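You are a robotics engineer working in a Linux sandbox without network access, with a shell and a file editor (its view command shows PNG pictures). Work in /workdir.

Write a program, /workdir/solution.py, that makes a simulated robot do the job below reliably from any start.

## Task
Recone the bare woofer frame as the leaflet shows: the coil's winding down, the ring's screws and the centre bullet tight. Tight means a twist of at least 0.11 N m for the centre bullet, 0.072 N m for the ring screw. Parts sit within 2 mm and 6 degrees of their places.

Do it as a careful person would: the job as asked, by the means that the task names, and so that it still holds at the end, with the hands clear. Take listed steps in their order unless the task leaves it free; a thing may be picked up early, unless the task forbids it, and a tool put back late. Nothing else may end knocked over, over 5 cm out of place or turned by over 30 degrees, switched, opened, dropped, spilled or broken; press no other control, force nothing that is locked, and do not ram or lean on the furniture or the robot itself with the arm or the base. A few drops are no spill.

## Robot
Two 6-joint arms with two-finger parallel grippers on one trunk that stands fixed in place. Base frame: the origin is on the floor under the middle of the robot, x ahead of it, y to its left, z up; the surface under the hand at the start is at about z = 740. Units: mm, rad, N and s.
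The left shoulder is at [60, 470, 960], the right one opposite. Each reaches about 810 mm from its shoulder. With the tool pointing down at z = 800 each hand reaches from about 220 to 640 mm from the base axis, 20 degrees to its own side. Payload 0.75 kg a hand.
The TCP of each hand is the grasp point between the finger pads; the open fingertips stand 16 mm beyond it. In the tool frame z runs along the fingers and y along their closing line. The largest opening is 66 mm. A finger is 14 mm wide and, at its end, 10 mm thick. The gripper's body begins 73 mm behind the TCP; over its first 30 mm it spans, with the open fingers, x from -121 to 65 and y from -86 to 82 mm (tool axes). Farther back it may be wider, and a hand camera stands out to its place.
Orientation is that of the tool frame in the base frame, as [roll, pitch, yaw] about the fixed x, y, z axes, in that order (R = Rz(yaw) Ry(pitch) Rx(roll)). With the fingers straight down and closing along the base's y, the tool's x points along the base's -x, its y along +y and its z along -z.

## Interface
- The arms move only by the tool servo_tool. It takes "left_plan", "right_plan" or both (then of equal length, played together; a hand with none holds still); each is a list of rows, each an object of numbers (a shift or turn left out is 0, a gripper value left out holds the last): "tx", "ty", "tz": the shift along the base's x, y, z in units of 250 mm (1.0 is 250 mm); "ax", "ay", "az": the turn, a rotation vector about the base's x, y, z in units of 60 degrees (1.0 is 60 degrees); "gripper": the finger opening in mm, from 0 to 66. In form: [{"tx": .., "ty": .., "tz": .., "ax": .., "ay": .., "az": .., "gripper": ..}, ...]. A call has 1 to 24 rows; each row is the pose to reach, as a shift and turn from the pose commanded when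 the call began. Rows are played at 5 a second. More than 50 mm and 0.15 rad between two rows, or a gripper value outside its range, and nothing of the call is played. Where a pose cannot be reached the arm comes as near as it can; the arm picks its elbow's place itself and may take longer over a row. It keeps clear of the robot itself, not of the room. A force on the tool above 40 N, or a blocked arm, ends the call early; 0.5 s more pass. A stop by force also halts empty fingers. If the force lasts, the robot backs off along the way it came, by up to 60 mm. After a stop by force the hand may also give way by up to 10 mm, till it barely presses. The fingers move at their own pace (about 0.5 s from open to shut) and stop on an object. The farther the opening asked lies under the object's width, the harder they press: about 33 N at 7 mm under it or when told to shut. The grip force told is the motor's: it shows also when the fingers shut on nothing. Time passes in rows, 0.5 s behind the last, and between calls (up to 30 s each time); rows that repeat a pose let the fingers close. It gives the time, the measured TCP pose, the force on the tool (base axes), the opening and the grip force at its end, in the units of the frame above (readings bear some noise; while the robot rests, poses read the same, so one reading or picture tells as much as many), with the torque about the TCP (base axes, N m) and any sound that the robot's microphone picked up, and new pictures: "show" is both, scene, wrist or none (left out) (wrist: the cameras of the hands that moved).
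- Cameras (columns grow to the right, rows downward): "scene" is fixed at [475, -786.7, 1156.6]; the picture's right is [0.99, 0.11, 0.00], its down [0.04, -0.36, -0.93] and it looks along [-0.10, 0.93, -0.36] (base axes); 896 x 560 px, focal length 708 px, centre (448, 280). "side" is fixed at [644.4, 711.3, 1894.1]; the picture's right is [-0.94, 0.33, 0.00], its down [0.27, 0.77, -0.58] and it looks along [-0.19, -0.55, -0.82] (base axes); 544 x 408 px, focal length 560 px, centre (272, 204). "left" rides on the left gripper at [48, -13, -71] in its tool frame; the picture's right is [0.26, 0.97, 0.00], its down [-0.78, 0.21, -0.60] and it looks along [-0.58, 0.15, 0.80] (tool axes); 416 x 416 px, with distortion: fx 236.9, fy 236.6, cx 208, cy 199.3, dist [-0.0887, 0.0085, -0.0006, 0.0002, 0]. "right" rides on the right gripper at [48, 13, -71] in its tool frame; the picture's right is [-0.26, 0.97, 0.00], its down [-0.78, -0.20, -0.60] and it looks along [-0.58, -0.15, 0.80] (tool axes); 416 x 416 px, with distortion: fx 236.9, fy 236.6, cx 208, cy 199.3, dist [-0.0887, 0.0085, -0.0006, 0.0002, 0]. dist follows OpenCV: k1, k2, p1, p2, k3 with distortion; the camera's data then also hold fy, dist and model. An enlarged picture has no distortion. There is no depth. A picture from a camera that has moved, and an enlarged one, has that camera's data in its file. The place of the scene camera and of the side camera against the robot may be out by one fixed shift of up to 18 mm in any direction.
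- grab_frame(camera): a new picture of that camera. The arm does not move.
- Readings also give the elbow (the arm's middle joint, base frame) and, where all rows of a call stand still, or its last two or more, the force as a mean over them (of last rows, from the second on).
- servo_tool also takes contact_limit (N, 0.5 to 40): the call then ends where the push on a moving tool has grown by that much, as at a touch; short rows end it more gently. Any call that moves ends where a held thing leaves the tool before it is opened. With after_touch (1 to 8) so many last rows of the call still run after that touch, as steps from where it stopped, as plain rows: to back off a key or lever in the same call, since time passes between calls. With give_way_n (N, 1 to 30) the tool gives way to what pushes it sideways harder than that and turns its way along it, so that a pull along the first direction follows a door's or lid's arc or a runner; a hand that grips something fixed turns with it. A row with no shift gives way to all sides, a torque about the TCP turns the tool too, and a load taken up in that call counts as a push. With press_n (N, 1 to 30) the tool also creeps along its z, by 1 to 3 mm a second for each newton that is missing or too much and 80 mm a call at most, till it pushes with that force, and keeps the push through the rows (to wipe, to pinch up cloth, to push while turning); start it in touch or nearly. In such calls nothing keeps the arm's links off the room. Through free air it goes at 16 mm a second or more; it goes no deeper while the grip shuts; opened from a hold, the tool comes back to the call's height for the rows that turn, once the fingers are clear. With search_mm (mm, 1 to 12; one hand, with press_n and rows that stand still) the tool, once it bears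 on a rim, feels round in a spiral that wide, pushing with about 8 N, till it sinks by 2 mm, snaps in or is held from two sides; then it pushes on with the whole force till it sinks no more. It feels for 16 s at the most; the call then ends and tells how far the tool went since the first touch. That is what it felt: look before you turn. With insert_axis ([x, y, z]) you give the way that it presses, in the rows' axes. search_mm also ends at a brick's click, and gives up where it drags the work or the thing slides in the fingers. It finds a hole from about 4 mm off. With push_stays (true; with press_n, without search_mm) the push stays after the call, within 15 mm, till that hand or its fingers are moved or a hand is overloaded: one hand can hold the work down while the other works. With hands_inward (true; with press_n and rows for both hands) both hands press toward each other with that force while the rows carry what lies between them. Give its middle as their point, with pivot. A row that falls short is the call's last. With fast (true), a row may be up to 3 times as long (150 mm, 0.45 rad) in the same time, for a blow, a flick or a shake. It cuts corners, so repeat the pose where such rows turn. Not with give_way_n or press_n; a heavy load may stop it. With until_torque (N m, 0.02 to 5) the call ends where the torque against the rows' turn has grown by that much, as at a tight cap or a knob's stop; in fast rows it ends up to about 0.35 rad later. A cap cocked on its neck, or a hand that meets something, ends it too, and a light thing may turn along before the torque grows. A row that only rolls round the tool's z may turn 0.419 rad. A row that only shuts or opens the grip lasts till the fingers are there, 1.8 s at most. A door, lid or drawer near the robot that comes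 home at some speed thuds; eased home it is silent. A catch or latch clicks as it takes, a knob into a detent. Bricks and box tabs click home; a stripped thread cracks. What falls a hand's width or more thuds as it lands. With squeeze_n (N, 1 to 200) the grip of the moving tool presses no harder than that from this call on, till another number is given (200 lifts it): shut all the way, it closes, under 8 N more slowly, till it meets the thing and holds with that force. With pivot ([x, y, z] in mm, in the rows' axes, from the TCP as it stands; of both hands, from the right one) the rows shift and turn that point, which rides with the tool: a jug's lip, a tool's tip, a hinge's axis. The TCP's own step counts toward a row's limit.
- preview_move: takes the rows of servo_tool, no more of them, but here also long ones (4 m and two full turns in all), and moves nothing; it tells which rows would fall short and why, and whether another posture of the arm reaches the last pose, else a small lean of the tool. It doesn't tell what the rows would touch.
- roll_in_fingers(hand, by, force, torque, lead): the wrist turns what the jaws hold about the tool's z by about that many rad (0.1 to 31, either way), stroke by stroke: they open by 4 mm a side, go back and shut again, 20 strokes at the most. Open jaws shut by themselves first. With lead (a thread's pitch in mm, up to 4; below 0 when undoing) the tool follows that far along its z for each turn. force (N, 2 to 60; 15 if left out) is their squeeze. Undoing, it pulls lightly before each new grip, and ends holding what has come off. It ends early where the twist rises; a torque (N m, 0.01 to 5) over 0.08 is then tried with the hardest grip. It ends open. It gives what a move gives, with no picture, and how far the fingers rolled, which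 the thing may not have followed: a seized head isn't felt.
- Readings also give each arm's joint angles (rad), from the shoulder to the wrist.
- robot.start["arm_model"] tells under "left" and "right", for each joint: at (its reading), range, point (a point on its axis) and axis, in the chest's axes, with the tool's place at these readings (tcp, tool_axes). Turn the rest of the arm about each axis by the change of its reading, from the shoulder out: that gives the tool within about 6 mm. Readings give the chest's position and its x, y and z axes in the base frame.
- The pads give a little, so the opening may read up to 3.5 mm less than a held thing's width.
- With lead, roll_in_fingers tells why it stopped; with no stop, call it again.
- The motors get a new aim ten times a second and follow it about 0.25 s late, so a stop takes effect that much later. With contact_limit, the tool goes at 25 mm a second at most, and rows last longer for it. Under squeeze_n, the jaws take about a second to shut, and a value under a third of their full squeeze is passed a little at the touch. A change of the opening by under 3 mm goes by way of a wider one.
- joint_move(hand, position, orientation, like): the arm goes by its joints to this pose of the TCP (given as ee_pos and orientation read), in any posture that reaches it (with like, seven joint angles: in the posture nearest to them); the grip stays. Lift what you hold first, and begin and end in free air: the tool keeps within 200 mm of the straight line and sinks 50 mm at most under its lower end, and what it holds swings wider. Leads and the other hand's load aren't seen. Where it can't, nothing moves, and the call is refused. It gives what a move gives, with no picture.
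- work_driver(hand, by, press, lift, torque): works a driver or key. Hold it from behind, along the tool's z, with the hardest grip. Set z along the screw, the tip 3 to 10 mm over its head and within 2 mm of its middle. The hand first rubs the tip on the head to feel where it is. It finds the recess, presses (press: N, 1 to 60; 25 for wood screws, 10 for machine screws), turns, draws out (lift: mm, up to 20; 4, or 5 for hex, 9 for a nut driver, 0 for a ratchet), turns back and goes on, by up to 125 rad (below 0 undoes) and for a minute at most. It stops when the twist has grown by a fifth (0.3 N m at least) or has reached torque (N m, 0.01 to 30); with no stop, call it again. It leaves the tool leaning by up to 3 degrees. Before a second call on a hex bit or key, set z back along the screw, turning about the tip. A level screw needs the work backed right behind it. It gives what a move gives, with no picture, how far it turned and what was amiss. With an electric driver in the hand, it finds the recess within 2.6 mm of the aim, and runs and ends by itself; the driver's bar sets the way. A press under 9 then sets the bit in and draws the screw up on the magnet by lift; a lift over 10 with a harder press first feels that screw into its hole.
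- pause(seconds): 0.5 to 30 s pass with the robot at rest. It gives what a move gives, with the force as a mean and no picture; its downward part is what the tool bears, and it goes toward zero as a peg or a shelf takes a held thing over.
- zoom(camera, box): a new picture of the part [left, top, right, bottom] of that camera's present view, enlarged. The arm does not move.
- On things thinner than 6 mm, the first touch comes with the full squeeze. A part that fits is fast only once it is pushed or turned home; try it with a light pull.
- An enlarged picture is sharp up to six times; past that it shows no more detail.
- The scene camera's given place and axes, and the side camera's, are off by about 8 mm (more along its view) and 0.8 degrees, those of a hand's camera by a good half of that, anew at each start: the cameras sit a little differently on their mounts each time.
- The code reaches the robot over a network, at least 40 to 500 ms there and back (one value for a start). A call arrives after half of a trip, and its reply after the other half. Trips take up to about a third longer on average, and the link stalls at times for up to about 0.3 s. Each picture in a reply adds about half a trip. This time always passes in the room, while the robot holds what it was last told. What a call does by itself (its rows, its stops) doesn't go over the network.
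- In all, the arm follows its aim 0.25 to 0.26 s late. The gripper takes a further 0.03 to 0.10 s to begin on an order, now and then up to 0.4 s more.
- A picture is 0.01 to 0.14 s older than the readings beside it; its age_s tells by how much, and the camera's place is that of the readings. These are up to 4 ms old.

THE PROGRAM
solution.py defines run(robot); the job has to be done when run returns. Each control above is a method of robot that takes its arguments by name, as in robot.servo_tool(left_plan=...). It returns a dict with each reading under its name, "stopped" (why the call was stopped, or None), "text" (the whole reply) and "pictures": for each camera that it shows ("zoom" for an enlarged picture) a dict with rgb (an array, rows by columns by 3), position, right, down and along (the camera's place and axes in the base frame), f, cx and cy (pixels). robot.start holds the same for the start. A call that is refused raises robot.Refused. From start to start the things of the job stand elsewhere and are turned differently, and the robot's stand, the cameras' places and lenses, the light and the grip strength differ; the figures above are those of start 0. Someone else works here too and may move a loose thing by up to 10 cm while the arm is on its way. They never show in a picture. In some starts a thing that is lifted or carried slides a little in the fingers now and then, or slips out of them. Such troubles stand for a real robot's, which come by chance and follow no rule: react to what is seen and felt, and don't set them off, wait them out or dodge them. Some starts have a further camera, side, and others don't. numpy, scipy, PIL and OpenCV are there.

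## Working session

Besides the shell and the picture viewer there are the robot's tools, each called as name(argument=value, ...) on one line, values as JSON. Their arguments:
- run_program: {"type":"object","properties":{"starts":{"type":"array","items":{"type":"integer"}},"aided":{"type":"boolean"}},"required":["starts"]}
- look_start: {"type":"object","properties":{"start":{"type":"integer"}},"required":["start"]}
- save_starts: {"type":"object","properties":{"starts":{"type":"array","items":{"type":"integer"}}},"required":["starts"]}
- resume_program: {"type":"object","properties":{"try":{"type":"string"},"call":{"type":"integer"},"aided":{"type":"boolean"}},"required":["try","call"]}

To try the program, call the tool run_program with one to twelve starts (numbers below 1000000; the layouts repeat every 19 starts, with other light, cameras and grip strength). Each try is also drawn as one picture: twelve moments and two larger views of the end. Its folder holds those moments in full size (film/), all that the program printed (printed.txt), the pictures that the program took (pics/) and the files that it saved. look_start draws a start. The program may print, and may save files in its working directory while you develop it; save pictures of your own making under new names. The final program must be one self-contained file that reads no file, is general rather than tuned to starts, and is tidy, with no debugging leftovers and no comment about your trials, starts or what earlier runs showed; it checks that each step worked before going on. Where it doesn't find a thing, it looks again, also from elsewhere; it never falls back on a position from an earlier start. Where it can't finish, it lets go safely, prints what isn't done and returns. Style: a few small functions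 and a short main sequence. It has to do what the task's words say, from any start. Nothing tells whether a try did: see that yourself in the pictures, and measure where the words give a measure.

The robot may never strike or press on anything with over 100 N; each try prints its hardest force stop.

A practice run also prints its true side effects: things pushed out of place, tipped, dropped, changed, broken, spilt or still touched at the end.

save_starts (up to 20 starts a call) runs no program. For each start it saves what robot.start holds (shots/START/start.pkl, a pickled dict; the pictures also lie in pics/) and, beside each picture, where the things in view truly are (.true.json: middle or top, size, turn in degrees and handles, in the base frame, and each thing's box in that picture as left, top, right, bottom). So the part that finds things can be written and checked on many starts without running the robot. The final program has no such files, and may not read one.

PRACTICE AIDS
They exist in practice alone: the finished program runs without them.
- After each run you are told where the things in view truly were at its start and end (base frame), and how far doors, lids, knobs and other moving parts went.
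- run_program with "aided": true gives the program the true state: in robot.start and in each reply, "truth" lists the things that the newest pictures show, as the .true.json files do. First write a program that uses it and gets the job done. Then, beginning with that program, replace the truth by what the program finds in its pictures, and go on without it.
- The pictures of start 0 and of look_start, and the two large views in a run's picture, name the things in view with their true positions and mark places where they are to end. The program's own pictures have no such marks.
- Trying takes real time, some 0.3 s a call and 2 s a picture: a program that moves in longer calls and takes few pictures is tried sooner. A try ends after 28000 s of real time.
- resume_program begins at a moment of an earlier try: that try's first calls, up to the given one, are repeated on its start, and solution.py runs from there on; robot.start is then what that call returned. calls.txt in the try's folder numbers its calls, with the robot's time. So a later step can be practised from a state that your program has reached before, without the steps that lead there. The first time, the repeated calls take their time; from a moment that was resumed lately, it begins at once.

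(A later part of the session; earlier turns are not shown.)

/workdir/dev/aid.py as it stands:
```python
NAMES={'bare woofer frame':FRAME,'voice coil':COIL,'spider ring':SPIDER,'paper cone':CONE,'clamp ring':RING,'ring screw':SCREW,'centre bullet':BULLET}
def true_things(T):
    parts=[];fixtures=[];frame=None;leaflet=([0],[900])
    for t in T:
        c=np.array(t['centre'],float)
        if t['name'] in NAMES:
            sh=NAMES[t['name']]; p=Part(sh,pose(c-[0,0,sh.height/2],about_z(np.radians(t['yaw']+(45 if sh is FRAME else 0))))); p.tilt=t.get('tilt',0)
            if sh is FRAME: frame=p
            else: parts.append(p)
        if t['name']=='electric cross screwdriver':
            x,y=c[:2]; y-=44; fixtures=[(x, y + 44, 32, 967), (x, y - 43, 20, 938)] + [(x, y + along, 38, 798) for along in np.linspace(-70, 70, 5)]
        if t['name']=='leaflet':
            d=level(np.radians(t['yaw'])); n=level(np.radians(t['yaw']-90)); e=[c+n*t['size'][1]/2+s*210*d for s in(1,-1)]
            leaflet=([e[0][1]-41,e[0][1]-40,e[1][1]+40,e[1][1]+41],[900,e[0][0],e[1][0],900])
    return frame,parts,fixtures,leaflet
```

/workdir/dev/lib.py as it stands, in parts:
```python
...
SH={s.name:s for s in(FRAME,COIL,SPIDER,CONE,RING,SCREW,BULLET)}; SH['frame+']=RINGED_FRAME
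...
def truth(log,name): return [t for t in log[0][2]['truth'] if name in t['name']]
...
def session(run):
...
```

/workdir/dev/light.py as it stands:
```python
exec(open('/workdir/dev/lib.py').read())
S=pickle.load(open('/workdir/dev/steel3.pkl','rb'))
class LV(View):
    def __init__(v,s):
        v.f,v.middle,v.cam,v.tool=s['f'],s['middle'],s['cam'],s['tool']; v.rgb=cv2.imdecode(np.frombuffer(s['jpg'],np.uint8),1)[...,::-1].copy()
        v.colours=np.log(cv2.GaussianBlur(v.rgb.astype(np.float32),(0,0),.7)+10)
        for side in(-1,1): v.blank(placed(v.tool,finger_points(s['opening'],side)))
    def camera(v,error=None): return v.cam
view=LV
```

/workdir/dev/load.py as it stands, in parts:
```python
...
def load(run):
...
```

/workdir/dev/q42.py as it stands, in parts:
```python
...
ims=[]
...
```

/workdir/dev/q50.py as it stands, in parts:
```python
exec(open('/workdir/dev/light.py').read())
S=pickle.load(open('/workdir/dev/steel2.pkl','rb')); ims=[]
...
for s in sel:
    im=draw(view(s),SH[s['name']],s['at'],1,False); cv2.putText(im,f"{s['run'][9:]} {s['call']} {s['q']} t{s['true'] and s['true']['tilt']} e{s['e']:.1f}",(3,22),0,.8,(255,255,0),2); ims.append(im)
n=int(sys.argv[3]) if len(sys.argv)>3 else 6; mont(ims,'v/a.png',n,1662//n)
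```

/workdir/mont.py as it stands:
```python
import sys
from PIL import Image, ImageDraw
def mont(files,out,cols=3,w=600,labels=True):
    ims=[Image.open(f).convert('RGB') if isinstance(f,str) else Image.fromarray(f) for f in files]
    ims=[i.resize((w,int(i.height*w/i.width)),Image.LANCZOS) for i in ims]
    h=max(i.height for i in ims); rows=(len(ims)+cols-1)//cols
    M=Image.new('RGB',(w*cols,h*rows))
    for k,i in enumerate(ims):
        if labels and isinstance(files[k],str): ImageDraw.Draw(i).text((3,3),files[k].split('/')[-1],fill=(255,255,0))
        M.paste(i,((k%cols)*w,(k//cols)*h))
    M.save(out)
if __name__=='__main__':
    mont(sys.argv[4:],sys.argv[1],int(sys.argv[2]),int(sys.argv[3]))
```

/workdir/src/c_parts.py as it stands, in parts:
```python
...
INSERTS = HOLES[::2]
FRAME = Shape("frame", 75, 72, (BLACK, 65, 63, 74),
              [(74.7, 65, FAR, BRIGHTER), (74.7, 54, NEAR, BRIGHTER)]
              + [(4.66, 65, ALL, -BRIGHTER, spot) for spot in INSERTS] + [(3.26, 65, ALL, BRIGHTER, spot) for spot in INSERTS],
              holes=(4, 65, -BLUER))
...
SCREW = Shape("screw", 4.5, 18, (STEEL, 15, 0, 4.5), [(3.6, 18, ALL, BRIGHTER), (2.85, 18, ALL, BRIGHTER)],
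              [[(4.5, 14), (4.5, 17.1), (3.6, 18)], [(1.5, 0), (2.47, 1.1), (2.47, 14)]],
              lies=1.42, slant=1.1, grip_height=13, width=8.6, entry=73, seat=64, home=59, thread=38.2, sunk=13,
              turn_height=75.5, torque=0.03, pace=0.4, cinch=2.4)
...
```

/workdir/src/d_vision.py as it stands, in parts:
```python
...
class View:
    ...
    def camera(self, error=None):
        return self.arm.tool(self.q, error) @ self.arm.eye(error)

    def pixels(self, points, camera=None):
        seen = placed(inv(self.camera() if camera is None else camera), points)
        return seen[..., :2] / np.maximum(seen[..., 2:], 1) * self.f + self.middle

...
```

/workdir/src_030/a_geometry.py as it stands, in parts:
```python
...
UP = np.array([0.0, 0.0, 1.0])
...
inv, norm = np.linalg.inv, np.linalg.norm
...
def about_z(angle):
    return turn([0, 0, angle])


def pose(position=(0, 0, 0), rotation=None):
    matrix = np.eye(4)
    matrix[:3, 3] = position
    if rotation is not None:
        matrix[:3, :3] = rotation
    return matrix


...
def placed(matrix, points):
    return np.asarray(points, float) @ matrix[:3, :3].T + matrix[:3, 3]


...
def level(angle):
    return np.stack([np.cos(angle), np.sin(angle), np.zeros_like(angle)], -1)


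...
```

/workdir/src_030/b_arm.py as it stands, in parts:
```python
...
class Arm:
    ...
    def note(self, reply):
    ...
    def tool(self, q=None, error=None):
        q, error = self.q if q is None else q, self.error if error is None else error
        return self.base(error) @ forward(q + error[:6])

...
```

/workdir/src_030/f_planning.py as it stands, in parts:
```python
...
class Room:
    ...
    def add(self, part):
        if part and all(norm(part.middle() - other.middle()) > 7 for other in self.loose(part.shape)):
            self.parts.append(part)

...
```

```bash
cd /workdir && ls runs | tr '\n' ' '; cat dev/load.py; cat > dev/q53.py <<'E'
# q53 run: held part (truth) in the tool frame, at each picture while something is held
exec(open('/workdir/dev/lib.py').read())
run=sys.argv[1]; log,arms,F,V,tags=session(run); last=None
for t,c,at in tags:
    if not t.startswith('gauge_grip'): continue
    p=V.P[c]; a=arms[p['cam']]; a.note(p['read']); T=a.tool(); sh=SH[t.split()[1]]
    if a.opening>50: continue
    tr=[x for x in log[c][2].get('truth',[]) if NAMES.get(x['name']) is sh]
    if not tr: continue
    x=min(tr,key=lambda x:norm(x['centre']-T[:3,3])); m=placed(inv(T),x['centre']); fit=placed(inv(T)@at,sh.height/2*UP)
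    flag=''
    if last and last[0] is sh and c-last[2]<40 and norm(m-last[1])>1.6: flag=f'  <<< moved {(m-last[1]).round(1)} world {(T[:3,:3]@(m-last[1])).round(1)}'
    if flag or norm(m-fit)>2: print(run[9:],c,t[11:],'true',m.round(1),'tilt',x.get('tilt',0),'fit-true',(fit-m).round(1),'hand tilt %.0f'%np.degrees(np.arccos(-T[2,2])),'open',a.opening,flag)
    last=(sh,m,c)
E
export OMP_NUM_THREADS=1 OPENBLAS_NUM_THREADS=1; for r in $(ls runs | grep '^030_start' | grep -v png); do python3 dev/q53.py $r; done 2>&1 | cut -c1-200 | head -150
```

```text
002_start1 003_start1 004_start0 004_start10 005_start1 006_start1 006_start20 007_start1 008_start1 009_start7 010_start7 011_start10 012_start1 013_start1 014_start1 015_start1 016_start1 017_start1 018_start1 019_start1 020_start1 021_start1 022_start1 023_start1 024_start0 024_start1 024_start11 024_start14 024_start15 024_start17 024_start2 024_start3 024_start4 024_start5 024_start6 024_start8 025_start10 025_start2 025_start7 026_start1 026_start10 026_start12 026_start15 026_start16 026_start18 026_start2 026_start5 026_start6 026_start7 026_start8 026_start9 027_start1 027_start10 027_start12 027_start14 027_start2 027_start3 027_start4 027_start5 027_start6 027_start7 027_start8 027_start9 028_start1 028_start10 028_start12 028_start14 028_start2 028_start3 028_start4 028_start5 028_start6 028_start7 028_start8 028_start9 029_start1 029_start10 029_start12 029_start14 029_start2 029_start3 029_start4 029_start5 029_start6 029_start7 029_start8 029_start9 030_start38 030_start39 030_start41 030_start42 030_start43 030_start44 030_start48 030_start49 030_start51 030_start52 030_start54 030_start55 031_start38 031_start39 031_start40 031_start41 031_start42 031_start43 031_start44 031_start45 031_start46 031_start47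 031_start48 031_start49 import pickle,glob,json,numpy as np,cv2
from PIL import Image
def load(run):
    log=pickle.load(open(f'{run}/log.pkl','rb')); out=[];last=dict(log[0][2])
    for k,(n,a,r) in enumerate(log[1:]):
        last.update({x:y for x,y in r.items() if x!='pictures'})
        for c,p in (r.get('pictures') or {}).items():
            p=dict(p); p['cam']=a.get('camera',c); p['read']=dict(last); p['call']=k+1
            out.append(p)
    return log,out
38 116 coil 0.95 true [ 1.7  1.6 22.8] tilt 0 fit-true [ 2.8 -1.9 -0.9] hand tilt 8 open 28.2 
38 121 coil 0.54 true [ 2.8  2.3 22.4] tilt 2 fit-true [ 1.1 -2.1  0.2] hand tilt 6 open 28.2 
38 121 coil 0.55 true [ 2.8  2.3 22.4] tilt 2 fit-true [ 1.  -2.1  0.2] hand tilt 6 open 28.2 
38 124 coil 0.87 true [ 3.3  2.5 22.6] tilt 0 fit-true [ 1.1 -2.5 -0.6] hand tilt 8 open 28.2 
38 138 coil 0.54 true [ 2.9  2.6 22.1] tilt 2 fit-true [ 1.3 -2.4 -0.1] hand tilt 7 open 28.2 
38 138 coil 0.54 true [ 2.9  2.6 22.1] tilt 2 fit-true [ 1.2 -2.3 -0. ] hand tilt 7 open 28.2 
38 141 coil 0.89 true [ 2.8  2.8 22.1] tilt 1 fit-true [ 1.3 -2.7 -0.4] hand tilt 8 open 28.2 
38 155 coil 0.54 true [ 2.3  2.4 22.3] tilt 2 fit-true [ 1.6 -2.4 -0.3] hand tilt 6 open 28.2 
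38 155 coil 0.53 true [ 2.3  2.4 22.3] tilt 2 fit-true [ 1.6 -2.4 -0.3] hand tilt 6 open 28.2 
38 158 coil 0.87 true [ 3.6  2.8 23. ] tilt 0 fit-true [ 1.1 -2.7 -1. ] hand tilt 8 open 28.2 
38 180 coil 0.48 true [ 3.2  2.6 22.8] tilt 1 fit-true [ 0.8 -2.3  0.1] hand tilt 7 open 28.2 
38 180 coil 0.47 true [ 3.2  2.6 22.8] tilt 1 fit-true [ 0.8 -2.3  0.1] hand tilt 7 open 28.2 
38 183 coil 0.91 true [ 2.4  2.7 22.4] tilt 0 fit-true [ 1.8 -2.6 -0.5] hand tilt 9 open 28.2 
38 195 coil 0.51 true [ 3.8  2.6 22.8] tilt 1 fit-true [ 0.4 -2.5 -0.3] hand tilt 7 open 28.2 
38 195 coil 0.51 true [ 3.8  2.6 22.8] tilt 1 fit-true [ 0.4 -2.4 -0.3] hand tilt 7 open 28.2 
38 198 coil 0.89 true [ 3.   2.4 22.7] tilt 1 fit-true [ 1.5 -2.3 -0.4] hand tilt 8 open 28.2 
38 217 coil 0.52 true [ 2.3  2.7 22.1] tilt 2 fit-true [ 1.7 -2.3  0.3] hand tilt 6 open 28.2 
38 217 coil 0.52 true [ 2.3  2.7 22.1] tilt 2 fit-true [ 1.7 -2.3  0.3] hand tilt 6 open 28.2 
38 220 coil 0.87 true [ 2.9  2.1 22.6] tilt 0 fit-true [ 1.5 -2.1 -0.3] hand tilt 9 open 28.2 
38 239 coil 0.48 true [ 1.9  2.5 20.7] tilt 2 fit-true [ 1.6 -2.4  0.5] hand tilt 7 open 28.2   <<< moved [-1.   0.4 -1.8] world [ 0.7 -0.5  1.9]
38 239 coil 0.48 true [ 1.9  2.5 20.7] tilt 2 fit-true [ 1.6 -2.4  0.5] hand tilt 7 open 28.2 
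38 242 coil 0.86 true [ 3.6  2.8 22.4] tilt 1 fit-true [ 1.  -2.8 -0.3] hand tilt 9 open 28.2   <<< moved [1.8 0.3 1.6] world [-0.5  1.5 -1.9]
38 260 coil 0.51 true [ 3.9  2.1 21.8] tilt 2 fit-true [ 1.3 -1.9 -0. ] hand tilt 8 open 28.2 
38 260 coil 0.53 true [ 3.9  2.1 21.8] tilt 2 fit-true [ 1.3 -1.9 -0. ] hand tilt 8 open 28.2 
38 263 coil 0.89 true [ 2.7  2.7 22.9] tilt 0 fit-true [ 1.8 -2.7 -1. ] hand tilt 9 open 28.2   <<< moved [-1.2  0.6  1.1] world [ 1.2 -0.8 -0.9]
38 281 coil 0.51 true [ 3.2  2.1 21.5] tilt 1 fit-true [ 0.6 -2.1  0.6] hand tilt 8 open 28.2   <<< moved [ 0.5 -0.6 -1.4] world [-0.9  0.3  1.4]
38 281 coil 0.50 true [ 3.2  2.1 21.5] tilt 1 fit-true [ 0.6 -2.1  0.6] hand tilt 8 open 28.2 
38 284 coil 0.91 true [ 3.   2.7 22.3] tilt 0 fit-true [ 1.5 -2.6 -0.5] hand tilt 9 open 28.2 
38 331 spider 0.98 true [ 1.   0.6 17.1] tilt 1 fit-true [ 2.5 -0.9 -0.9] hand tilt 8 open 35.8 
38 336 spider 0.65 true [ 2.5  2.7 16.6] tilt 0 fit-true [ 1.1 -2.7  0.6] hand tilt 7 open 35.8   <<< moved [ 1.5  2.1 -0.5] world [1.  2.4 0.3]
38 339 spider 0.95 true [ 2.8  2.7 17.1] tilt 1 fit-true [ 1.2 -2.8 -0.9] hand tilt 7 open 35.8 
38 379 cone 0.91 true [ 2.2  1.5 19.8] tilt 0 fit-true [ 1.6 -1.7 -1. ] hand tilt 8 open 40.4 
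38 384 cone 0.62 true [ 1.9  2.1 19.5] tilt 1 fit-true [ 1.3 -2.1 -0.1] hand tilt 7 open 40.4 
38 387 cone 0.73 true [ 3.   2.8 19. ] tilt 1 fit-true [ 1.  -2.6 -0.4] hand tilt 9 open 40.4 
38 430 ring 0.86 true [-0.5 65.6 14.4] tilt 1 fit-true [1.9 0.6 0.1] hand tilt 2 open 15.2   <<< moved [-1.1 -1.8  0.4] world [ 1.8 -0.9 -0.4]
38 433 ring 0.71 true [-0.9 64.8 14.8] tilt 1 fit-true [ 2.   1.3 -0.3] hand tilt 1 open 15.2 
38 465 screw 0.91 true [ 6.4 -1.  18.6] tilt 2 fit-true [-2.2  0.1  0.1] hand tilt 0 open 8.1 
38 471 screw 0.85 true [ 3.4 -2.5 18.9] tilt 3 fit-true [ 0.8  1.4 -0.2] hand tilt 2 open 8.1   <<< moved [-3.  -1.4  0.3] world [ 3.   1.5 -0.4]
38 517 screw 0.00 true [ 3.1  1.6 20.4] tilt 1 fit-true [ 1.3 -1.6 -0.7] hand tilt 16 open 8.0 
38 573 screw 0.82 true [ 0.5 -2.7 19.1] tilt 6 fit-true [0.9 1.2 0.3] hand tilt 17 open 7.6   <<< moved [-2.3 -2.  -0.9] world [3.1 0.8 0.2]
38 614 screw 0.88 true [ 7.8 -1.8 17.4] tilt 2 fit-true [-2.7  1.9  1. ] hand tilt 32 open 8.2   <<< moved [ 7.4  0.5 -2.2] world [ 3.3 -6.7 -2.1]
38 620 screw 0.94 true [ 5.4 -2.5 19.3] tilt 1 fit-true [ 0.4  2.4 -0.9] hand tilt 31 open 8.2   <<< moved [-2.4 -0.6  1.8] world [ 2.   2.4 -0.3]
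38 622 screw 0.72 true [ 5.6 -1.9 19.6] tilt 1 fit-true [-0.   1.9 -1.2] hand tilt 31 open 8.2 
39 124 coil 0.90 true [ 3.3  4.3 23.6] tilt 0 fit-true [ 0.6 -4.9 -1.9] hand tilt 1 open 28.2 
39 130 coil 0.58 true [ 0.   3.8 23.3] tilt 2 fit-true [ 3.3 -4.4  0.3] hand tilt 2 open 28.1   <<< moved [-3.2 -0.5 -0.2] world [ 1.3 -3.   0.1]
39 130 coil 0.59 true [ 0.   3.8 23.3] tilt 2 fit-true [ 3.3 -4.4  0.3] hand tilt 2 open 28.1 
39 133 coil 0.84 true [-0.4  4.  23.1] tilt 0 fit-true [ 3.9 -5.1 -0.7] hand tilt 0 open 28.1 
39 173 spider 0.98 true [ 0.1  1.1 15.8] tilt 1 fit-true [ 4.  -1.7 -0.7] hand tilt 1 open 35.8 
39 179 spider 0.61 true [ 0.8  4.2 15.9] tilt 1 fit-true [ 2.9 -4.8 -0. ] hand tilt 1 open 35.8   <<< moved [0.7 3.1 0.1] world [ 2.2  2.3 -0.2]
39 182 spider 0.92 true [ 0.5  4.5 16. ] tilt 1 fit-true [ 3.  -5.2 -1.3] hand tilt 1 open 35.8 
39 226 cone 0.96 true [ 0.5  1.2 18.8] tilt 0 fit-true [ 3.7 -2.1 -0.5] hand tilt 0 open 39.9 
39 231 cone 0.62 true [ 1.1  3.7 18.9] tilt 0 fit-true [ 3.  -4.3 -0.1] hand tilt 0 open 39.9   <<< moved [0.5 2.4 0.1] world [ 1.7  1.8 -0.1]
39 234 cone 0.82 true [ 1.1  3.7 18.8] tilt 1 fit-true [ 3.2 -4.4 -0.5] hand tilt 1 open 39.9 
39 276 ring 0.77 true [ -2.7 -69.1  12.2] tilt 0 fit-true [4.5 2.2 0. ] hand tilt 1 open 15.5 
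39 282 ring 0.76 true [  5.9 -69.3  12.1] tilt 0 fit-true [-4.9  3.  -0.4] hand tilt 1 open 15.5   <<< moved [ 8.6 -0.2 -0.1] world [ 7.1 -4.8 -0.1]
39 285 ring 0.63 true [  6.1 -69.9  12.3] tilt 0 fit-true [-4.2  3.3 -0.6] hand tilt 1 open 15.5 
39 375 screw 0.75 true [-1.  -3.4 16.3] tilt 2 fit-true [4.3 4.  0.5] hand tilt 1 open 7.9 
39 381 screw 0.00 true [-1.8  3.  16.7] tilt 2 fit-true [ 5.2 -2.4  0.1] hand tilt 1 open 7.9   <<< moved [-0.8  6.4  0.4] world [ 4.5  4.6 -0.4]
39 383 screw 0.00 true [-2.8  2.6 17. ] tilt 2 fit-true [ 6.2 -2.  -0.2] hand tilt 0 open 7.9 
39 424 screw 0.75 true [-0.8 -2.6 19.8] tilt 3 fit-true [ 4.6  2.2 -1.1] hand tilt 8 open 8.2 
39 429 screw 0.00 true [ 0.8 -4.  18.9] tilt 4 fit-true [ 2.9  3.6 -0.2] hand tilt 9 open 8.2   <<< moved [ 1.7 -1.4 -0.9] world [-0.  -2.2  0.6]
39 431 screw 0.63 true [ 1.3 -4.  19.2] tilt 4 fit-true [ 2.7  3.3 -0.5] hand tilt 9 open 8.2 
39 471 screw 0.66 true [ 3.5  5.8 18.7] tilt 3 fit-true [ 0.2 -5.5 -0.4] hand tilt 6 open 8.7 
39 477 screw 0.00 true [-1.9  1.1 19.6] tilt 4 fit-true [ 5.6 -0.7 -1.3] hand tilt 8 open 7.9   <<< moved [-5.4 -4.7  0.9] world [ 3.7 -6.2 -0.2]
39 479 screw 0.00 true [-2.   1.3 19.3] tilt 4 fit-true [ 5.7 -1.  -1. ] hand tilt 9 open 7.9 
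39 521 screw 0.71 true [ 1.   2.4 21.2] tilt 1 fit-true [ 4.6 -3.6 -2.2] hand tilt 23 open 8.0 
39 528 screw 0.62 true [ 6.6 -5.  18.2] tilt 5 fit-true [-0.2  4.9  0.8] hand tilt 29 open 8.0   <<< moved [ 5.6 -7.3 -3. ] world [ 8.4 -4.8 -0.1]
39 530 screw 0.00 true [ 6.3 -4.7 18.6] tilt 6 fit-true [0.  4.7 0.5] hand tilt 30 open 8.0 
39 992 bullet 0.57 true [ 8.8  3.2 24. ] tilt 1 fit-true [ 2.7 -3.8 -3.4] hand tilt 49 open 21.7 
39 999 bullet 0.65 true [14.6  3.4 17.9] tilt 2 fit-true [-2.2 -3.5  2.1] hand tilt 48 open 21.6   <<< moved [ 5.9  0.3 -6.1] world [ 7.4  4.1 -0.3]
39 1002 bullet 0.72 true [15.2  3.  17.3] tilt 1 fit-true [-3.4 -2.8  2.7] hand tilt 49 open 21.6 
41 119 coil 0.93 true [11.9  2.4 19.7] tilt 0 fit-true [-7.  -2.   1.7] hand tilt 15 open 28.3 
41 125 coil 0.52 true [10.1 -0.9 19.8] tilt 1 fit-true [-5.1  1.2  2.2] hand tilt 15 open 28.3   <<< moved [-1.8 -3.3  0.1] world [-1.9 -3.3  0.4]
41 125 coil 0.48 true [10.1 -0.9 19.8] tilt 1 fit-true [-5.2  1.2  2.2] hand tilt 15 open 28.3 
41 128 coil 0.74 true [10.7 -0.2 20.4] tilt 0 fit-true [-5.2  0.6  1.4] hand tilt 16 open 28.3 
41 163 spider 0.87 true [10.9  1.9 13.8] tilt 1 fit-true [-6.  -1.2  1.3] hand tilt 16 open 35.7 
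41 168 spider 0.59 true [ 9.9 -0.4 14.5] tilt 1 fit-true [-5.5  0.7  1.6] hand tilt 15 open 35.7   <<< moved [-1.  -2.3  0.7] world [-1.3 -2.2 -0.4]
41 168 spider 0.60 true [ 9.9 -0.4 14.5] tilt 1 fit-true [-5.5  0.7  1.6] hand tilt 15 open 35.7 
41 171 spider 0.89 true [10.  -0.1 14.3] tilt 0 fit-true [-4.6  0.8  1. ] hand tilt 15 open 35.7 
41 206 cone 0.98 true [10.5  3.1 16.5] tilt 0 fit-true [-7.2 -2.4  2.6] hand tilt 16 open 40.0 
41 211 cone 0.63 true [ 8.9 -0.5 18.4] tilt 1 fit-true [-5.9  0.8  1.3] hand tilt 15 open 40.0   <<< moved [-1.6 -3.6  1.9] world [-2.  -3.6 -1.4]
41 214 cone 0.80 true [ 8.7 -0.4 18.6] tilt 1 fit-true [-5.1  0.9  0.9] hand tilt 17 open 40.0 
41 256 ring 0.76 true [ -1.5 -62.   12.6] tilt 0 fit-true [ 2.1 -4.6  0.3] hand tilt 1 open 15.7 
41 262 ring 0.67 true [ -2.8 -61.5  12.8] tilt 0 fit-true [ 3.5 -5.  -0.4] hand tilt 1 open 15.7 
41 265 ring 0.62 true [ -2.2 -61.9  13.7] tilt 0 fit-true [ 3.7 -4.9 -1.3] hand tilt 1 open 15.7 
41 397 screw 0.96 true [10.5  0.2 15.3] tilt 2 fit-true [-7.   0.3  2.5] hand tilt 17 open 8.2 
41 402 screw 0.88 true [ 9.3  1.9 16.8] tilt 3 fit-true [-5.6 -1.6  0.9] hand tilt 16 open 8.2   <<< moved [-1.1  1.7  1.5] world [ 2.3  0.4 -1.1]
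41 404 screw 0.76 true [10.   1.6 19.2] tilt 4 fit-true [-5.3 -1.3 -1.6] hand tilt 14 open 8.2   <<< moved [ 0.6 -0.2  2.4] world [-0.1 -0.1 -2.5]
41 415 screw 0.81 true [10.1  1.1 19.3] tilt 7 fit-true [-5.5 -0.9 -1.6] hand tilt 13 open 8.2 
41 417 screw 0.80 true [ 9.3  1.5 19.2] tilt 5 fit-true [-4.6 -1.2 -1.5] hand tilt 14 open 8.2 
41 449 screw 0.00 true [11.2  2.6 19.3] tilt 2 fit-true [-6.4 -2.6  1. ] hand tilt 8 open 8.2   <<< moved [1.9 1.2 0.1] world [-1.   1.9 -0.4]
41 455 screw 0.76 true [ 9.  -3.5 19.7] tilt 2 fit-true [-4.1  4.2  0.7] hand tilt 8 open 8.2   <<< moved [-2.1 -6.2  0.4] world [-5.7 -3.3 -0.1]
41 457 screw 0.72 true [ 9.5 -3.4 19.8] tilt 3 fit-true [-4.   4.   0.7] hand tilt 11 open 8.2 
41 555 screw 0.00 true [ 2.3  2.7 16.9] tilt 79 fit-true [-1.4 -2.8  2.1] hand tilt 51 open 7.6 
41 561 screw 0.00 true [-4.6  0.9 18.5] tilt 3 fit-true [ 5.5 -1.   0.5] hand tilt 30 open 7.6   <<< moved [-6.8 -1.8  1.6] world [-0.2  5.4 -4.9]
41 563 screw 0.78 true [-4.3  1.1 17.8] tilt 2 fit-true [ 4.2 -2.8  1. ] hand tilt 30 open 7.6 
41 577 screw 0.76 true [-3.9  1.6 19.6] tilt 3 fit-true [ 5.1 -2.9 -0.8] hand tilt 28 open 7.6   <<< moved [0.4 0.5 1.8] world [-0.1 -1.4 -1.4]
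41 579 screw 0.65 true [-4.7  0.8 18.7] tilt 3 fit-true [ 4.9 -2.7 -0.1] hand tilt 28 open 7.6 
42 123 coil 0.90 true [ 8.3  1.8 21. ] tilt 0 fit-true [-4.2 -1.7  0.8] hand tilt 8 open 28.3 
42 129 coil 0.64 true [ 8.3  2.1 21.8] tilt 0 fit-true [-4.1 -2.3  0.4] hand tilt 8 open 28.3 
42 132 coil 0.85 true [ 8.4  1.9 21.7] tilt 0 fit-true [-3.8 -2.  -0. ] hand tilt 8 open 28.3 
42 147 coil 0.56 true [ 8.6  2.  21.4] tilt 1 fit-true [-4.6 -2.3  0.4] hand tilt 7 open 28.3 
42 147 coil 0.56 true [ 8.6  2.  21.4] tilt 1 fit-true [-4.6 -2.3  0.4] hand tilt 7 open 28.3 
42 150 coil 0.87 true [ 8.1  1.3 21.9] tilt 1 fit-true [-4.2 -1.5 -0.1] hand tilt 7 open 28.3 
42 168 coil 0.56 true [ 8.6  1.9 20.8] tilt 3 fit-true [-4.  -2.1  0.5] hand tilt 7 open 28.3 
42 168 coil 0.56 true [ 8.6  1.9 20.8] tilt 3 fit-true [-4.  -2.1  0.5] hand tilt 7 open 28.3 
42 171 coil 0.87 true [ 8.7  2.  21.5] tilt 0 fit-true [-4.2 -2.2  0.1] hand tilt 10 open 28.3 
42 184 coil 0.57 true [ 9.1  2.3 20.7] tilt 2 fit-true [-4.7 -2.5  0.9] hand tilt 8 open 28.3 
42 184 coil 0.57 true [ 9.1  2.3 20.7] tilt 2 fit-true [-4.7 -2.5  0.9] hand tilt 8 open 28.3 
42 187 coil 0.84 true [ 9.6  2.  21.3] tilt 0 fit-true [-4.7 -1.9  0.3] hand tilt 10 open 28.3 
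42 232 spider 0.89 true [ 7.9  3.9 16. ] tilt 1 fit-true [-3.6 -3.8 -0.2] hand tilt 8 open 35.7 
42 237 spider 0.59 true [ 8.6  1.7 15.6] tilt 1 fit-true [-4.3 -1.6  0.7] hand tilt 7 open 35.7   <<< moved [ 0.7 -2.2 -0.4] world [-2.2 -0.8  0.3]
42 237 spider 0.58 true [ 8.6  1.7 15.6] tilt 1 fit-true [-4.3 -1.6  0.7] hand tilt 7 open 35.7 
42 240 spider 0.83 true [ 8.6  2.  15.8] tilt 1 fit-true [-3.7 -1.9 -0.6] hand tilt 9 open 35.7 
42 254 spider 0.60 true [ 8.9  2.2 15.7] tilt 7 fit-true [-3.9 -2.1  0.4] hand tilt 8 open 35.7 
42 257 spider 0.88 true [ 8.5  1.9 15.1] tilt 0 fit-true [-3.6 -1.8  0.7] hand tilt 14 open 35.7 
42 303 cone 0.73 true [ 8.5  3.3 19.3] tilt 17 fit-true [-3.3 -3.1 -0.3] hand tilt 10 open 40.0 
42 309 cone 0.64 true [10.5  1.7 17.7] tilt 1 fit-true [-4.6 -2.   1.5] hand tilt 25 open 40.0   <<< moved [ 2.  -1.6 -1.6] world [-2.8  0.9  0.6]
42 312 cone 0.74 true [10.2  1.6 17.4] tilt 1 fit-true [-4.5 -1.7  1.2] hand tilt 25 open 40.0 
42 352 ring 0.75 true [  1.  -61.6  14.6] tilt 0 fit-true [ 1.5 -4.7 -0.5] hand tilt 0 open 15.6 
42 358 ring 0.70 true [ -2.6 -67.   14.9] tilt 0 fit-true [ 4.2  0.9 -1.1] hand tilt 1 open 15.5   <<< moved [-3.7 -5.4  0.3] world [ 3.3  5.6 -0.3]
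42 361 ring 0.56 true [ -3.  -66.4  14.3] tilt 1 fit-true [ 5.1  0.5 -0.5] hand tilt 1 open 15.5 
42 397 screw 0.76 true [ 6.9  3.1 20.4] tilt 1 fit-true [-4.6 -3.  -0.5] hand tilt 0 open 8.1 
42 403 screw 0.92 true [-1.   3.5 20.5] tilt 1 fit-true [ 2.3 -3.3 -0.5] hand tilt 1 open 8.1   <<< moved [-7.9  0.4  0. ] world [ 3.7  7.  -0.2]
42 405 screw 0.94 true [-1.1  4.2 19.8] tilt 1 fit-true [ 3.  -4.4  0.1] hand tilt 2 open 8.1 
42 445 screw 0.98 true [ 1.1  4.  19.7] tilt 0 fit-true [ 2.6 -3.9  0.3] hand tilt 0 open 7.9 
42 451 screw 0.88 true [ 1.3  3.6 19.8] tilt 1 fit-true [ 2.7 -3.3  0.2] hand tilt 1 open 7.9 
42 453 screw 0.78 true [ 0.8  3.8 20. ] tilt 1 fit-true [ 3.1 -3.5  0. ] hand tilt 1 open 7.9 
42 493 screw 0.86 true [-0.6  2.7 18.5] tilt 2 fit-true [ 4.5 -2.8 -0.8] hand tilt 16 open 8.2 
42 499 screw 0.81 true [ 1.2  3.9 18.1] tilt 1 fit-true [ 2.9 -3.8 -0.4] hand tilt 17 open 8.2   <<< moved [ 1.8  1.2 -0.4] world [-2.1 -0.6 -0.1]
42 501 screw 0.82 true [ 1.9  4.4 18.8] tilt 2 fit-true [ 2.3 -4.  -1.1] hand tilt 18 open 8.2 
42 541 screw 0.85 true [ 3.9  2.  22.3] tilt 2 fit-true [ 2.7 -1.6 -3.7] hand tilt 50 open 8.4 
42 548 screw 0.91 true [ 8.6  4.1 18.7] tilt 1 fit-true [ 0.3 -3.9 -0.1] hand tilt 50 open 8.4   <<< moved [ 4.7  2.1 -3.6] world [-6.   1.3 -1.3]
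42 550 screw 0.96 true [ 8.2  5.5 18.2] tilt 1 fit-true [-0.6 -4.4  0.3] hand tilt 50 open 8.4 
42 1081 bullet 0.85 true [13.3  2.9 21.7] tilt 1 fit-true [-3.5 -2.2  1.6] hand tilt 32 open 21.9 
42 1087 bullet 0.78 true [14.9  1.7 21.1] tilt 1 fit-true [-5.  -1.6  1.6] hand tilt 31 open 21.9   <<< moved [ 1.6 -1.2 -0.6] world [-2.   0.7 -0.4]
42 1090 bullet 0.76 true [14.5  1.2 21.2] tilt 0 fit-true [-4.4 -1.3  1.9] hand tilt 33 open 21.9 
43 123 coil 0.95 true [ 8.5 -3.6 19.7] tilt 0 fit-true [-4.5  4.3 -1.2] hand tilt 0 open 28.1 
43 129 coil 0.61 true [ 3.4 -6.5 19.6] tilt 1 fit-true [ 0.6  6.6 -0.8] hand tilt 1 open 28.1   <<< moved [-5.1 -2.8 -0.1] world [ 1.2 -5.7  0.1]
43 132 coil 0.95 true [ 3.6 -6.2 19.3] tilt 0 fit-true [ 0.2  6.  -0.4] hand tilt 0 open 28.1 
43 181 spider 0.99 true [ 2.2 -4.6 16.6] tilt 1 fit-true [-0.3  4.7 -1.6] hand tilt 1 open 36.0 
43 186 spider 0.65 true [ 1.1 -6.7 16.5] tilt 0 fit-true [-0.3  6.1 -0.6] hand tilt 1 open 36.0   <<< moved [-1.1 -2.1 -0.2] world [-0.8 -2.2  0.2]
43 189 spider 0.92 true [ 1.9 -6.1 16.3] tilt 1 fit-true [-0.2  6.5 -0.8] hand tilt 1 open 36.0 
43 230 cone 0.81 true [ 2.4 -5.8 18.9] tilt 1 fit-true [-0.3  6.1 -1. ] hand tilt 1 open 40.0 
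43 235 cone 0.67 true [ 2.3 -6.4 18.3] tilt 1 fit-true [-0.2  6.3  0. ] hand tilt 2 open 40.0 
43 238 cone 0.72 true [ 2.3 -6.3 18.4] tilt 1 fit-true [ 0.4  6.1 -0.4] hand tilt 1 open 40.0 
43 276 ring 0.77 true [  7.8 -67.3  13.2] tilt 0 fit-true [-6.4  1.1 -0.2] hand tilt 0 open 15.3 
43 282 ring 0.80 true [ -1.5 -61.2  12.5] tilt 1 fit-true [ 2.4 -5.4 -0.6] hand tilt 1 open 15.2   <<< moved [-9.4  6.  -0.7] world [-11.1  -1.    0.7]
43 285 ring 0.58 true [ -1.6 -60.7  12.3] tilt 0 fit-true [ 2.5 -5.6 -0.4] hand tilt 0 open 15.2 
43 322 screw 0.00 true [ 7.1 -5.5 19.4] tilt 2 fit-true [-3.   5.4 -0.1] hand tilt 1 open 8.0 
```

```bash
cd /workdir && cat > dev/q53.py <<'E'
# q53 run: held part (truth, less the frame's offset) in the tool frame; only sudden changes
exec(open('/workdir/dev/lib.py').read())
for run in sys.argv[1:]:
  log,arms,F,V,tags=session(run); last=None; seen=set()
  t,c,at=[t for t in tags if t[0].startswith('watch_woofer')][0]; off=np.r_[(truth(log,'frame')[0]['centre']-at[:3,3])[:2],0]
  for t,c,at in tags:
    if not t.startswith('gauge_grip') or c in seen: continue
    seen.add(c); p=V.P[c]; a=arms[p['cam']]; a.note(p['read']); T=a.tool(); sh=SH[t.split()[1]]
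    if a.opening>50: continue
    tr=[x for x in log[c][2].get('truth',[]) if NAMES.get(x['name']) is sh]
    if not tr: continue
    x=min(tr,key=lambda x:norm(x['centre']-T[:3,3])); m=placed(inv(T),x['centre']-off); fit=placed(inv(T)@at,sh.height/2*UP); d=T[:3,:3]@(m-fit)
    if abs(d[2])>2.6 or norm(d)>4.5: print(run[9:],c,t[11:],'true',m.round(1),'tilt',x.get('tilt',0),'true-fit tool',(m-fit).round(1),'world',d.round(1),'hand tilt %.0f'%np.degrees(np.arccos(-T[2,2])),'open',a.opening)
E
export OMP_NUM_THREADS=1 OPENBLAS_NUM_THREADS=1; python3 dev/q53.py $(ls runs | grep '^030_start' | grep -v png) 2>&1 | cut -c1-200 | awk '{k=$1" "$3; n[k]++; if(n[k]<=5)print}' | head -70
```

```text
41 404 screw 0.76 true [ 4.8  0.1 20.5] tilt 4 true-fit tool [ 0.1 -0.3  2.8] world [ 0.3 -0.5 -2.8] hand tilt 14 open 8.2
41 415 screw 0.81 true [ 4.9 -0.5 20.4] tilt 7 true-fit tool [ 0.3 -0.7  2.7] world [-0.1 -0.7 -2.7] hand tilt 13 open 8.2
41 555 screw 0.00 true [-1.2  3.4 21.1] tilt 79 true-fit tool [-2.1  3.5  2.1] world [ 4.5 -1.   0.3] hand tilt 51 open 7.6
41 577 screw 0.76 true [ 0.9  0.2 22.2] tilt 3 true-fit tool [-0.4  1.5  3.3] world [-0.9 -1.7 -3.1] hand tilt 28 open 7.6
48 725 screw 0.00 true [-1.2 -1.5 11.8] tilt 65 true-fit tool [-4.6 -1.5 -8.8] world [ 3.1 -3.3  9. ] hand tilt 2 open 7.9
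48 730 screw 0.70 true [-1.9 -1.9 12.5] tilt 63 true-fit tool [-3.1 -2.2 -8.2] world [-3.8 -0.6  8.2] hand tilt 0 open 7.9
48 732 screw 0.00 true [-1.9 -1.1 13.6] tilt 65 true-fit tool [-3.1 -1.4 -7.1] world [-3.1 -1.1  7.2] hand tilt 1 open 7.9
48 751 screw 0.68 true [-1.4 -2.3 13. ] tilt 64 true-fit tool [-2.5 -2.7 -7.7] world [-3.5  0.2  7.7] hand tilt 1 open 7.9
48 753 screw 0.00 true [-1.4 -1.2 12.7] tilt 65 true-fit tool [-2.6 -1.7 -8. ] world [-2.8 -0.4  8.1] hand tilt 3 open 7.9
49 595 ring 0.44 true [  1.5 -66.4  18.4] tilt 2 true-fit tool [-3.6  1.7  8.4] world [ 4.   0.2 -8.4] hand tilt 0 open 15.7
49 599 ring 0.00 true [  2.3 -66.4  18.1] tilt 1 true-fit tool [-2.9  1.7  8.1] world [ 3.2  0.5 -8.1] hand tilt 1 open 15.7
49 697 screw 0.63 true [ 5.9 -0.7 19.7] tilt 6 true-fit tool [ 4.2 -2.7  0.7] world [-4.6  1.9 -0.7] hand tilt 1 open 8.2
49 713 screw 0.00 true [ 6.8 -0.  19.6] tilt 4 true-fit tool [ 5.1 -2.1  0.5] world [-4.6  3.  -0.5] hand tilt 0 open 8.3
49 715 screw 0.70 true [ 6.8  0.4 21.1] tilt 4 true-fit tool [ 6.6 -2.   2.1] world [-5.4  4.3 -2.1] hand tilt 1 open 8.3
49 727 screw 0.64 true [ 7.   0.1 18.3] tilt 11 true-fit tool [ 8.8 -2.5 -0.8] world [-7.1  5.7  0.9] hand tilt 1 open 8.3
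49 729 screw 0.72 true [ 7.4  0.7 18.6] tilt 8 true-fit tool [10.5 -2.4 -0.5] world [-8.   7.2  0.1] hand tilt 2 open 8.3
51 1247 bullet 0.44 true [-9.4 -0.8 26.2] tilt 2 true-fit tool [ 1.7 -3.2  4.9] world [-0.5 -5.7 -2.1] hand tilt 47 open 21.8
51 1285 bullet 0.46 true [-10.4  -0.5  24.1] tilt 1 true-fit tool [ 0.9 -2.6  4.7] world [-0.7 -5.  -2.1] hand tilt 53 open 21.5
51 1307 bullet 0.56 true [-10.6  -0.7  22.8] tilt 6 true-fit tool [ 4.  -1.6  3. ] world [-1.9 -4.8  1.1] hand tilt 50 open 21.5
51 1310 bullet 0.56 true [-10.9  -1.2  23.8] tilt 6 true-fit tool [ 5.4 -1.9  6.4] world [-4.  -7.6  0.1] hand tilt 51 open 21.5
51 1326 bullet 0.56 true [-11.   -1.   21.7] tilt 7 true-fit tool [ 4.8 -1.6  1.3] world [-1.4 -4.1  3. ] hand tilt 52 open 21.5
54 132 coil 0.00 true [ 3.   1.3 30.1] tilt 1 true-fit tool [-0.8  1.7  9.4] world [-1.6  0.7 -9.5] hand tilt 1 open 28.3
```

```bash
cd /workdir
cat > dev/q54.py <<'E'
# relative error (part - target) at the low gauge; collects the low views of screws over holes
exec(open('/workdir/dev/lib.py').read())
E={}; K=[]
for run in sys.argv[1:]:
  log,arms,F,V,tags=session(run); W=None; n=0; lastc=0
  for t,c,at in tags:
    if t.startswith('watch_woofer'): W=at; n=0; continue
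    if t.startswith(('pick','sighted')): W=None
    if not t.startswith('gauge_grip') or W is None: continue
    p=V.P[c]; a=arms[p['cam']]; a.note(p['read']); T=a.tool(); sh=SH[t.split()[1]]
    if a.opening>50 or at[2,3]-740>sh.entry+22: continue
    TT=log[c][2].get('truth',[]); tr=[x for x in TT if NAMES.get(x['name']) is sh]; fr=[x for x in TT if NAMES.get(x['name']) is FRAME]
    if not tr or not fr: continue
    x=min(tr,key=lambda x:norm(x['centre']-T[:3,3])); fr=fr[0]; mid=placed(at,sh.height/2*UP)
    if sh is SCREW:
        H=placed(pose(fr['centre'],about_z(np.radians(fr['yaw']+45))),INSERTS); h=H[norm((H-x['centre'])[:,:2],axis=1).argmin()]; M=placed(W,INSERTS); m=M[norm((M-mid)[:,:2],axis=1).argmin()]
        v=V[c]; K.append(dict(run=run,call=c,f=v.f,middle=v.middle,cam=v.camera(),tool=T,jpg=p['jpg'],opening=a.opening,at=at,W=W,m=m,rel=(x['centre']-h),tilt=x.get('tilt',0),share=float(t.split()[2]))); V.pop(c)
    else: h=np.array(fr['centre']); m=W[:3,3]
    e=(mid-m)-(x['centre']-h); ax=T[:3,0]*[1,1,0]; ax/=norm(ax); E.setdefault(sh.name,{}).setdefault(run[9:],[]).append([e@ax,e@np.cross(UP,ax)])
for k,v in E.items():
    print(k,' '.join(f"{r}:{np.mean(e[:2],0).round(1)}" for r,e in v.items())); A=np.vstack([e[:4] for e in v.values()]); print('   mean',A.mean(0),'sd',A.std(0))
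pickle.dump(K,open('/workdir/dev/holes.pkl','wb')); print(len(K))
E
export OMP_NUM_THREADS=1 OPENBLAS_NUM_THREADS=1; python3 dev/q54.py $(ls runs | grep '^030_start' | grep -v png) 2>&1 | cut -c1-400
cat > dev/q55.py <<'E'
import pickle,glob,numpy as np
np.set_printoptions(precision=2,suppress=True,linewidth=200)
D=[d for f in glob.glob('/workdir/runs/031_*/D.pkl') for d in pickle.load(open(f,'rb'))]
for v,n in(('C',6),('A',5)):
    O=np.array([[ (P[i,2]/(n-i))-(P[i,2]-P[i+1,2]) for i in range(n)] for x,g,h,s,P in D if x==v and g>.4])
    print(v,len(O),'overrun per stride mean',O.mean(0),'sd',O.std(0),'max',O.max(0)); C=np.cumsum(O[:,1:],1); print(' cum max',C.max(0),'min',C.min(0))
    print(' start z',np.percentile([P[0,2] for x,g,h,s,P in D if x==v],[0,10,50,90,100]),'end z',np.percentile([P[-1,2] for x,g,h,s,P in D if x==v],[0,10,50,90,100]))
    for G in(.35,.6,.85): print(G,'xy rms by stride',np.sqrt(np.mean([np.sum(P[:,:2]**2,1) for x,g,h,s,P in D if x==v and g==G],0)),'rot',np.degrees(np.sqrt(np.mean([P[-1,3:6]**2 for x,g,h,s,P in D if x==v and g==G],0))))
E
python3 dev/q55.py
```

```text
coil 38:[-0.3  0.4] 39:[1.  0.9] 41:[-0.1  0.1] 42:[ 0.  -0.1] 43:[-0.6  0.4] 44:[-0.1  0.6] 48:[0.7 0.4] 49:[ 0.7 -0.3] 51:[ 1.4 -0.1] 52:[0.6 0.8] 54:[ 0.3 -0.3] 55:[-0.1  0. ]
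   mean [0.3  0.15] sd [0.57 0.41]
spider 38:[ 0.  -0.2] 39:[-0.4  0.2] 41:[ 0.7 -0.1] 42:[ 0.3 -0.3] 43:[-0.5 -0.1] 44:[0.4 0.5] 48:[ 0.9 -0.1] 49:[ 0.3 -0.6] 51:[0.  0.5] 52:[0.8 0.8] 54:[ 0.3 -0.1] 55:[-0.1 -0.2]
   mean [ 0.3 -0. ] sd [0.43 0.37]
cone 38:[-0.2 -0.1] 39:[-0.2 -0.4] 41:[ 0.4 -0.2] 42:[-0.6 -0.6] 43:[-0.1 -0.1] 44:[0.3 0.3] 48:[0.6 0.5] 49:[ 0.3 -0. ] 51:[0.1 0.2] 52:[0.6 0.4] 54:[ 0.4 -0. ] 55:[ 0.5 -0.8]
   mean [0.22 0.01] sd [0.38 0.43]
ring 38:[-0.1  0.3] 39:[ 0.4 -0.1] 41:[0.4 0.8] 42:[1.  0.9] 43:[ 0.6 -0.2] 44:[-1.1 -0.4] 48:[-0.3 -0. ] 49:[-0.3 -0.2] 51:[-0.   0.2] 52:[-0.1  0.9] 54:[-0.3  0.2] 55:[-0.7  0.5]
   mean [-0.06  0.18] sd [0.65 0.39]
screw 38:[ 0.5 -0.4] 39:[ 0.5 -0.5] 41:[1.8 0.3] 42:[0.3 0.4] 43:[0.  0.2] 44:[-0.6 -0.4] 48:[ 2.  -0.6] 49:[-5.5 -1.7] 51:[0.4 1.1] 52:[-1.1 -0.5] 54:[-1.5  0.1] 55:[0.1 0.1]
   mean [-0.55 -0.28] sd [2.56 1.1 ]
bullet 39:[-0.2  0.4] 42:[-0.5 -0.1] 43:[ 0.4 -0.2] 44:[ 0.6 -0.3] 51:[-2.2 -2.6] 52:[0.8 0.6] 55:[ 0.3 -0.8]
   mean [-0.66 -0.62] sd [1.77 1.33]
118
C 47 overrun per stride mean [-0.11  0.23  0.21  0.07  0.16  0.31] sd [1.42 1.46 1.74 1.63 1.33 1.53] max [4.83 5.34 6.57 4.33 4.   8.4 ]
 cum max [ 5.34 11.92 15.28 19.28 27.68] min [-2.08 -3.57 -4.3  -5.1  -5.7 ]
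 start z [19.4  27.28 30.2  32.56 34.  ] end z [-4.3  -0.66  0.1   1.26  8.4 ]
0.35 xy rms by stride [1.34 1.05 1.17 1.31 1.04 1.02 1.  ] rot [0.18 0.21 0.19]
0.6 xy rms by stride [1.27 1.14 0.89 0.91 0.98 0.91 0.84] rot [0.18 0.18 0.15]
0.85 xy rms by stride [1.65 1.75 1.11 1.1  1.54 1.13 1.23] rot [0.37 0.28 0.14]
A 41 overrun per stride mean [1.24 0.5  0.37 0.49 0.01] sd [2.2  1.71 1.79 1.67 1.52] max [7.08 7.65 6.8  6.8  5.1 ]
 cum max [ 7.65 13.05 18.85 19.09] min [-1.8  -2.3  -1.94 -2.87]
 start z [30.7  35.7  39.4  41.82 47.3 ] end z [-3.4  -1.56  0.    1.1  11.  ]
0.35 xy rms by stride [1.45 1.01 1.29 1.18 1.05 1.05] rot [0.39 0.26 0.15]
0.6 xy rms by stride [1.5  0.84 0.92 0.87 0.82 1.07] rot [0.26 0.24 0.11]
0.85 xy rms by stride [1.65 1.03 1.02 1.16 0.9  0.96] rot [0.37 0.25 0.16]
```

```bash
cd /workdir && cat > dev/q55.py <<'E'
import pickle,glob,numpy as np
np.set_printoptions(precision=1,suppress=True,linewidth=200)
D=[(f[-8:-6],)+d for f in glob.glob('/workdir/runs/031_*/D.pkl') for d in pickle.load(open(f,'rb'))]
n=6; R=[]
for f,x,g,h,s,P in D:
    if x=='C':
        o=np.array([(P[i,2]/(n-i))-(P[i,2]-P[i+1,2]) for i in range(n)]); c=np.r_[0,np.cumsum(o)]; w=max(c[j]-c[i] for i in range(n) for j in range(i,n+1)); R.append((w,f,g,s,o,P))
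R.sort(key=lambda r:-r[0]); print(np.array([r[0] for r in R]))
for w,f,g,s,o,P in R[:9]: print(f,g,round(s),o,'z',P[:,2],'lag1',P[:,7]*1000,'q',P[-1,12:])
E
python3 dev/q55.py
cat > dev/q56.py <<'E'
exec(open('/workdir/dev/light.py').read())
K=pickle.load(open('/workdir/dev/holes.pkl','rb')); seen={}; ims=[]
for s in K:
    k=(s['run'],tuple((s['m']/20).round())); 
    if k in seen: continue
    seen[k]=1; v=view(s); im=v.rgb.copy()
    for r,z in((3.3,72.6),):
        for u in v.pixels(s['m']+z*UP+r*level(np.linspace(0,6.28,16))): cv2.circle(im,tuple(np.round(u).astype(int).tolist()),1,(0,255,255),-1)
    cv2.putText(im,f"{s['run'][9:]} {s['call']}",(3,14),0,.5,(255,255,0)); ims.append(im)
mont(ims[::2][:20],'v/a.png',5,330)
E
export OMP_NUM_THREADS=1 OPENBLAS_NUM_THREADS=1; python3 dev/q56.py
```

```text
[28.1 19.3 10.4  6.6  5.7  5.6  4.1  3.8  3.7  3.5  3.4  3.4  3.   2.9  2.9  2.9  2.8  2.5  2.5  2.4  2.3  2.3  2.1  2.   1.9  1.8  1.8  1.8  1.7  1.6  1.5  1.5  1.3  1.2  1.2  1.2  1.2  1.1  1.1
  1.1  1.   1.   1.   1.   1.   0.9  0.9  0.9  0.9  0.9  0.8  0.8  0.8  0.7  0.7  0.7  0.7  0.7  0.6  0.6  0.5  0.5  0.4  0.2  0. ]
40 0.85 586 [0.4 5.2 5.7 4.3 4.  8.4] z [26.  22.1 22.9 22.9 19.6 13.8  8.4] lag1 [-33.7 -32.4 -14.8  -7.8  -9.2   8.4  15.8] q [ 0.9  1.   0.7  0.2  1.1 -0.6]
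38 0.85 540 [4.3 5.3 6.6 1.5 1.1 0.5] z [23.9 24.2 24.7 25.1 18.2 10.2  0.5] lag1 [-18.5  -3.1   5.4  16.   17.1  19.2  19.6] q [-1.   0.8  1.2  0.   0.9 -0.1]
46 0.85 569 [ 4.8  2.6  3.  -4.9  3.   1.9] z [19.4 21.  19.4 17.5  6.8  6.4  1.9] lag1 [-0.5 16.5 20.4 14.9  4.8 19.9 20.7] q [-1.   0.9  0.9 -0.2  1.   0.5]
48 0.85 531 [-0.9  0.3 -1.4  2.4  3.   1.3] z [27.7 22.2 18.1 12.2 10.5  8.2  1.3] lag1 [ 9.1 21.  18.9 15.  17.  14.2 19.3] q [ 1.   0.7  1.2  0.1  0.9 -0.3]
41 0.85 530 [-2.4 -1.5  2.3  3.4 -2.1  0. ] z [28.6 21.4 15.6 14.  12.7  4.2  0. ] lag1 [15.3 15.4 14.8 16.8 16.6 10.3 16. ] q [ 0.9  0.7  1.2  0.   1.1 -0.3]
42 0.85 548 [-0.7 -0.4  2.2  3.4 -0.9 -2.4] z [27.2 22.  17.2 15.1 13.5  5.9 -2.4] lag1 [12.1 14.  16.7 15.2 11.3 16.3 18.6] q [ 1.   0.8  1.1 -0.   0.9  0. ]
42 0.35 541 [-0.3 -3.1 -1.4 -0.7  3.4  0.7] z [29.4 24.2 16.3 10.8  6.5  6.7  0.7] lag1 [15.1 19.3 18.8 15.1 19.1 15.8 16.7] q [ 0.8  0.8  1.1 -0.   0.9 -0. ]
38 0.6 557 [ 1.2  2.6 -3.  -1.9 -0.7  0.3] z [28.  24.5 22.2 13.6  7.2  2.9  0.3] lag1 [11.1 15.3 15.5 16.2 21.6 19.1 19.1] q [-1.1  0.8  1.  -0.1  1.   0.3]
44 0.85 549 [-2.8 -0.1  1.4  1.   1.3  0.1] z [29.9 22.1 17.6 14.6 10.7  6.6  0.1] lag1 [13.6 13.  18.4 17.9 15.2 16.1 19.5] q [-1.   0.8  1.1 -0.2  0.9  0.5]
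```

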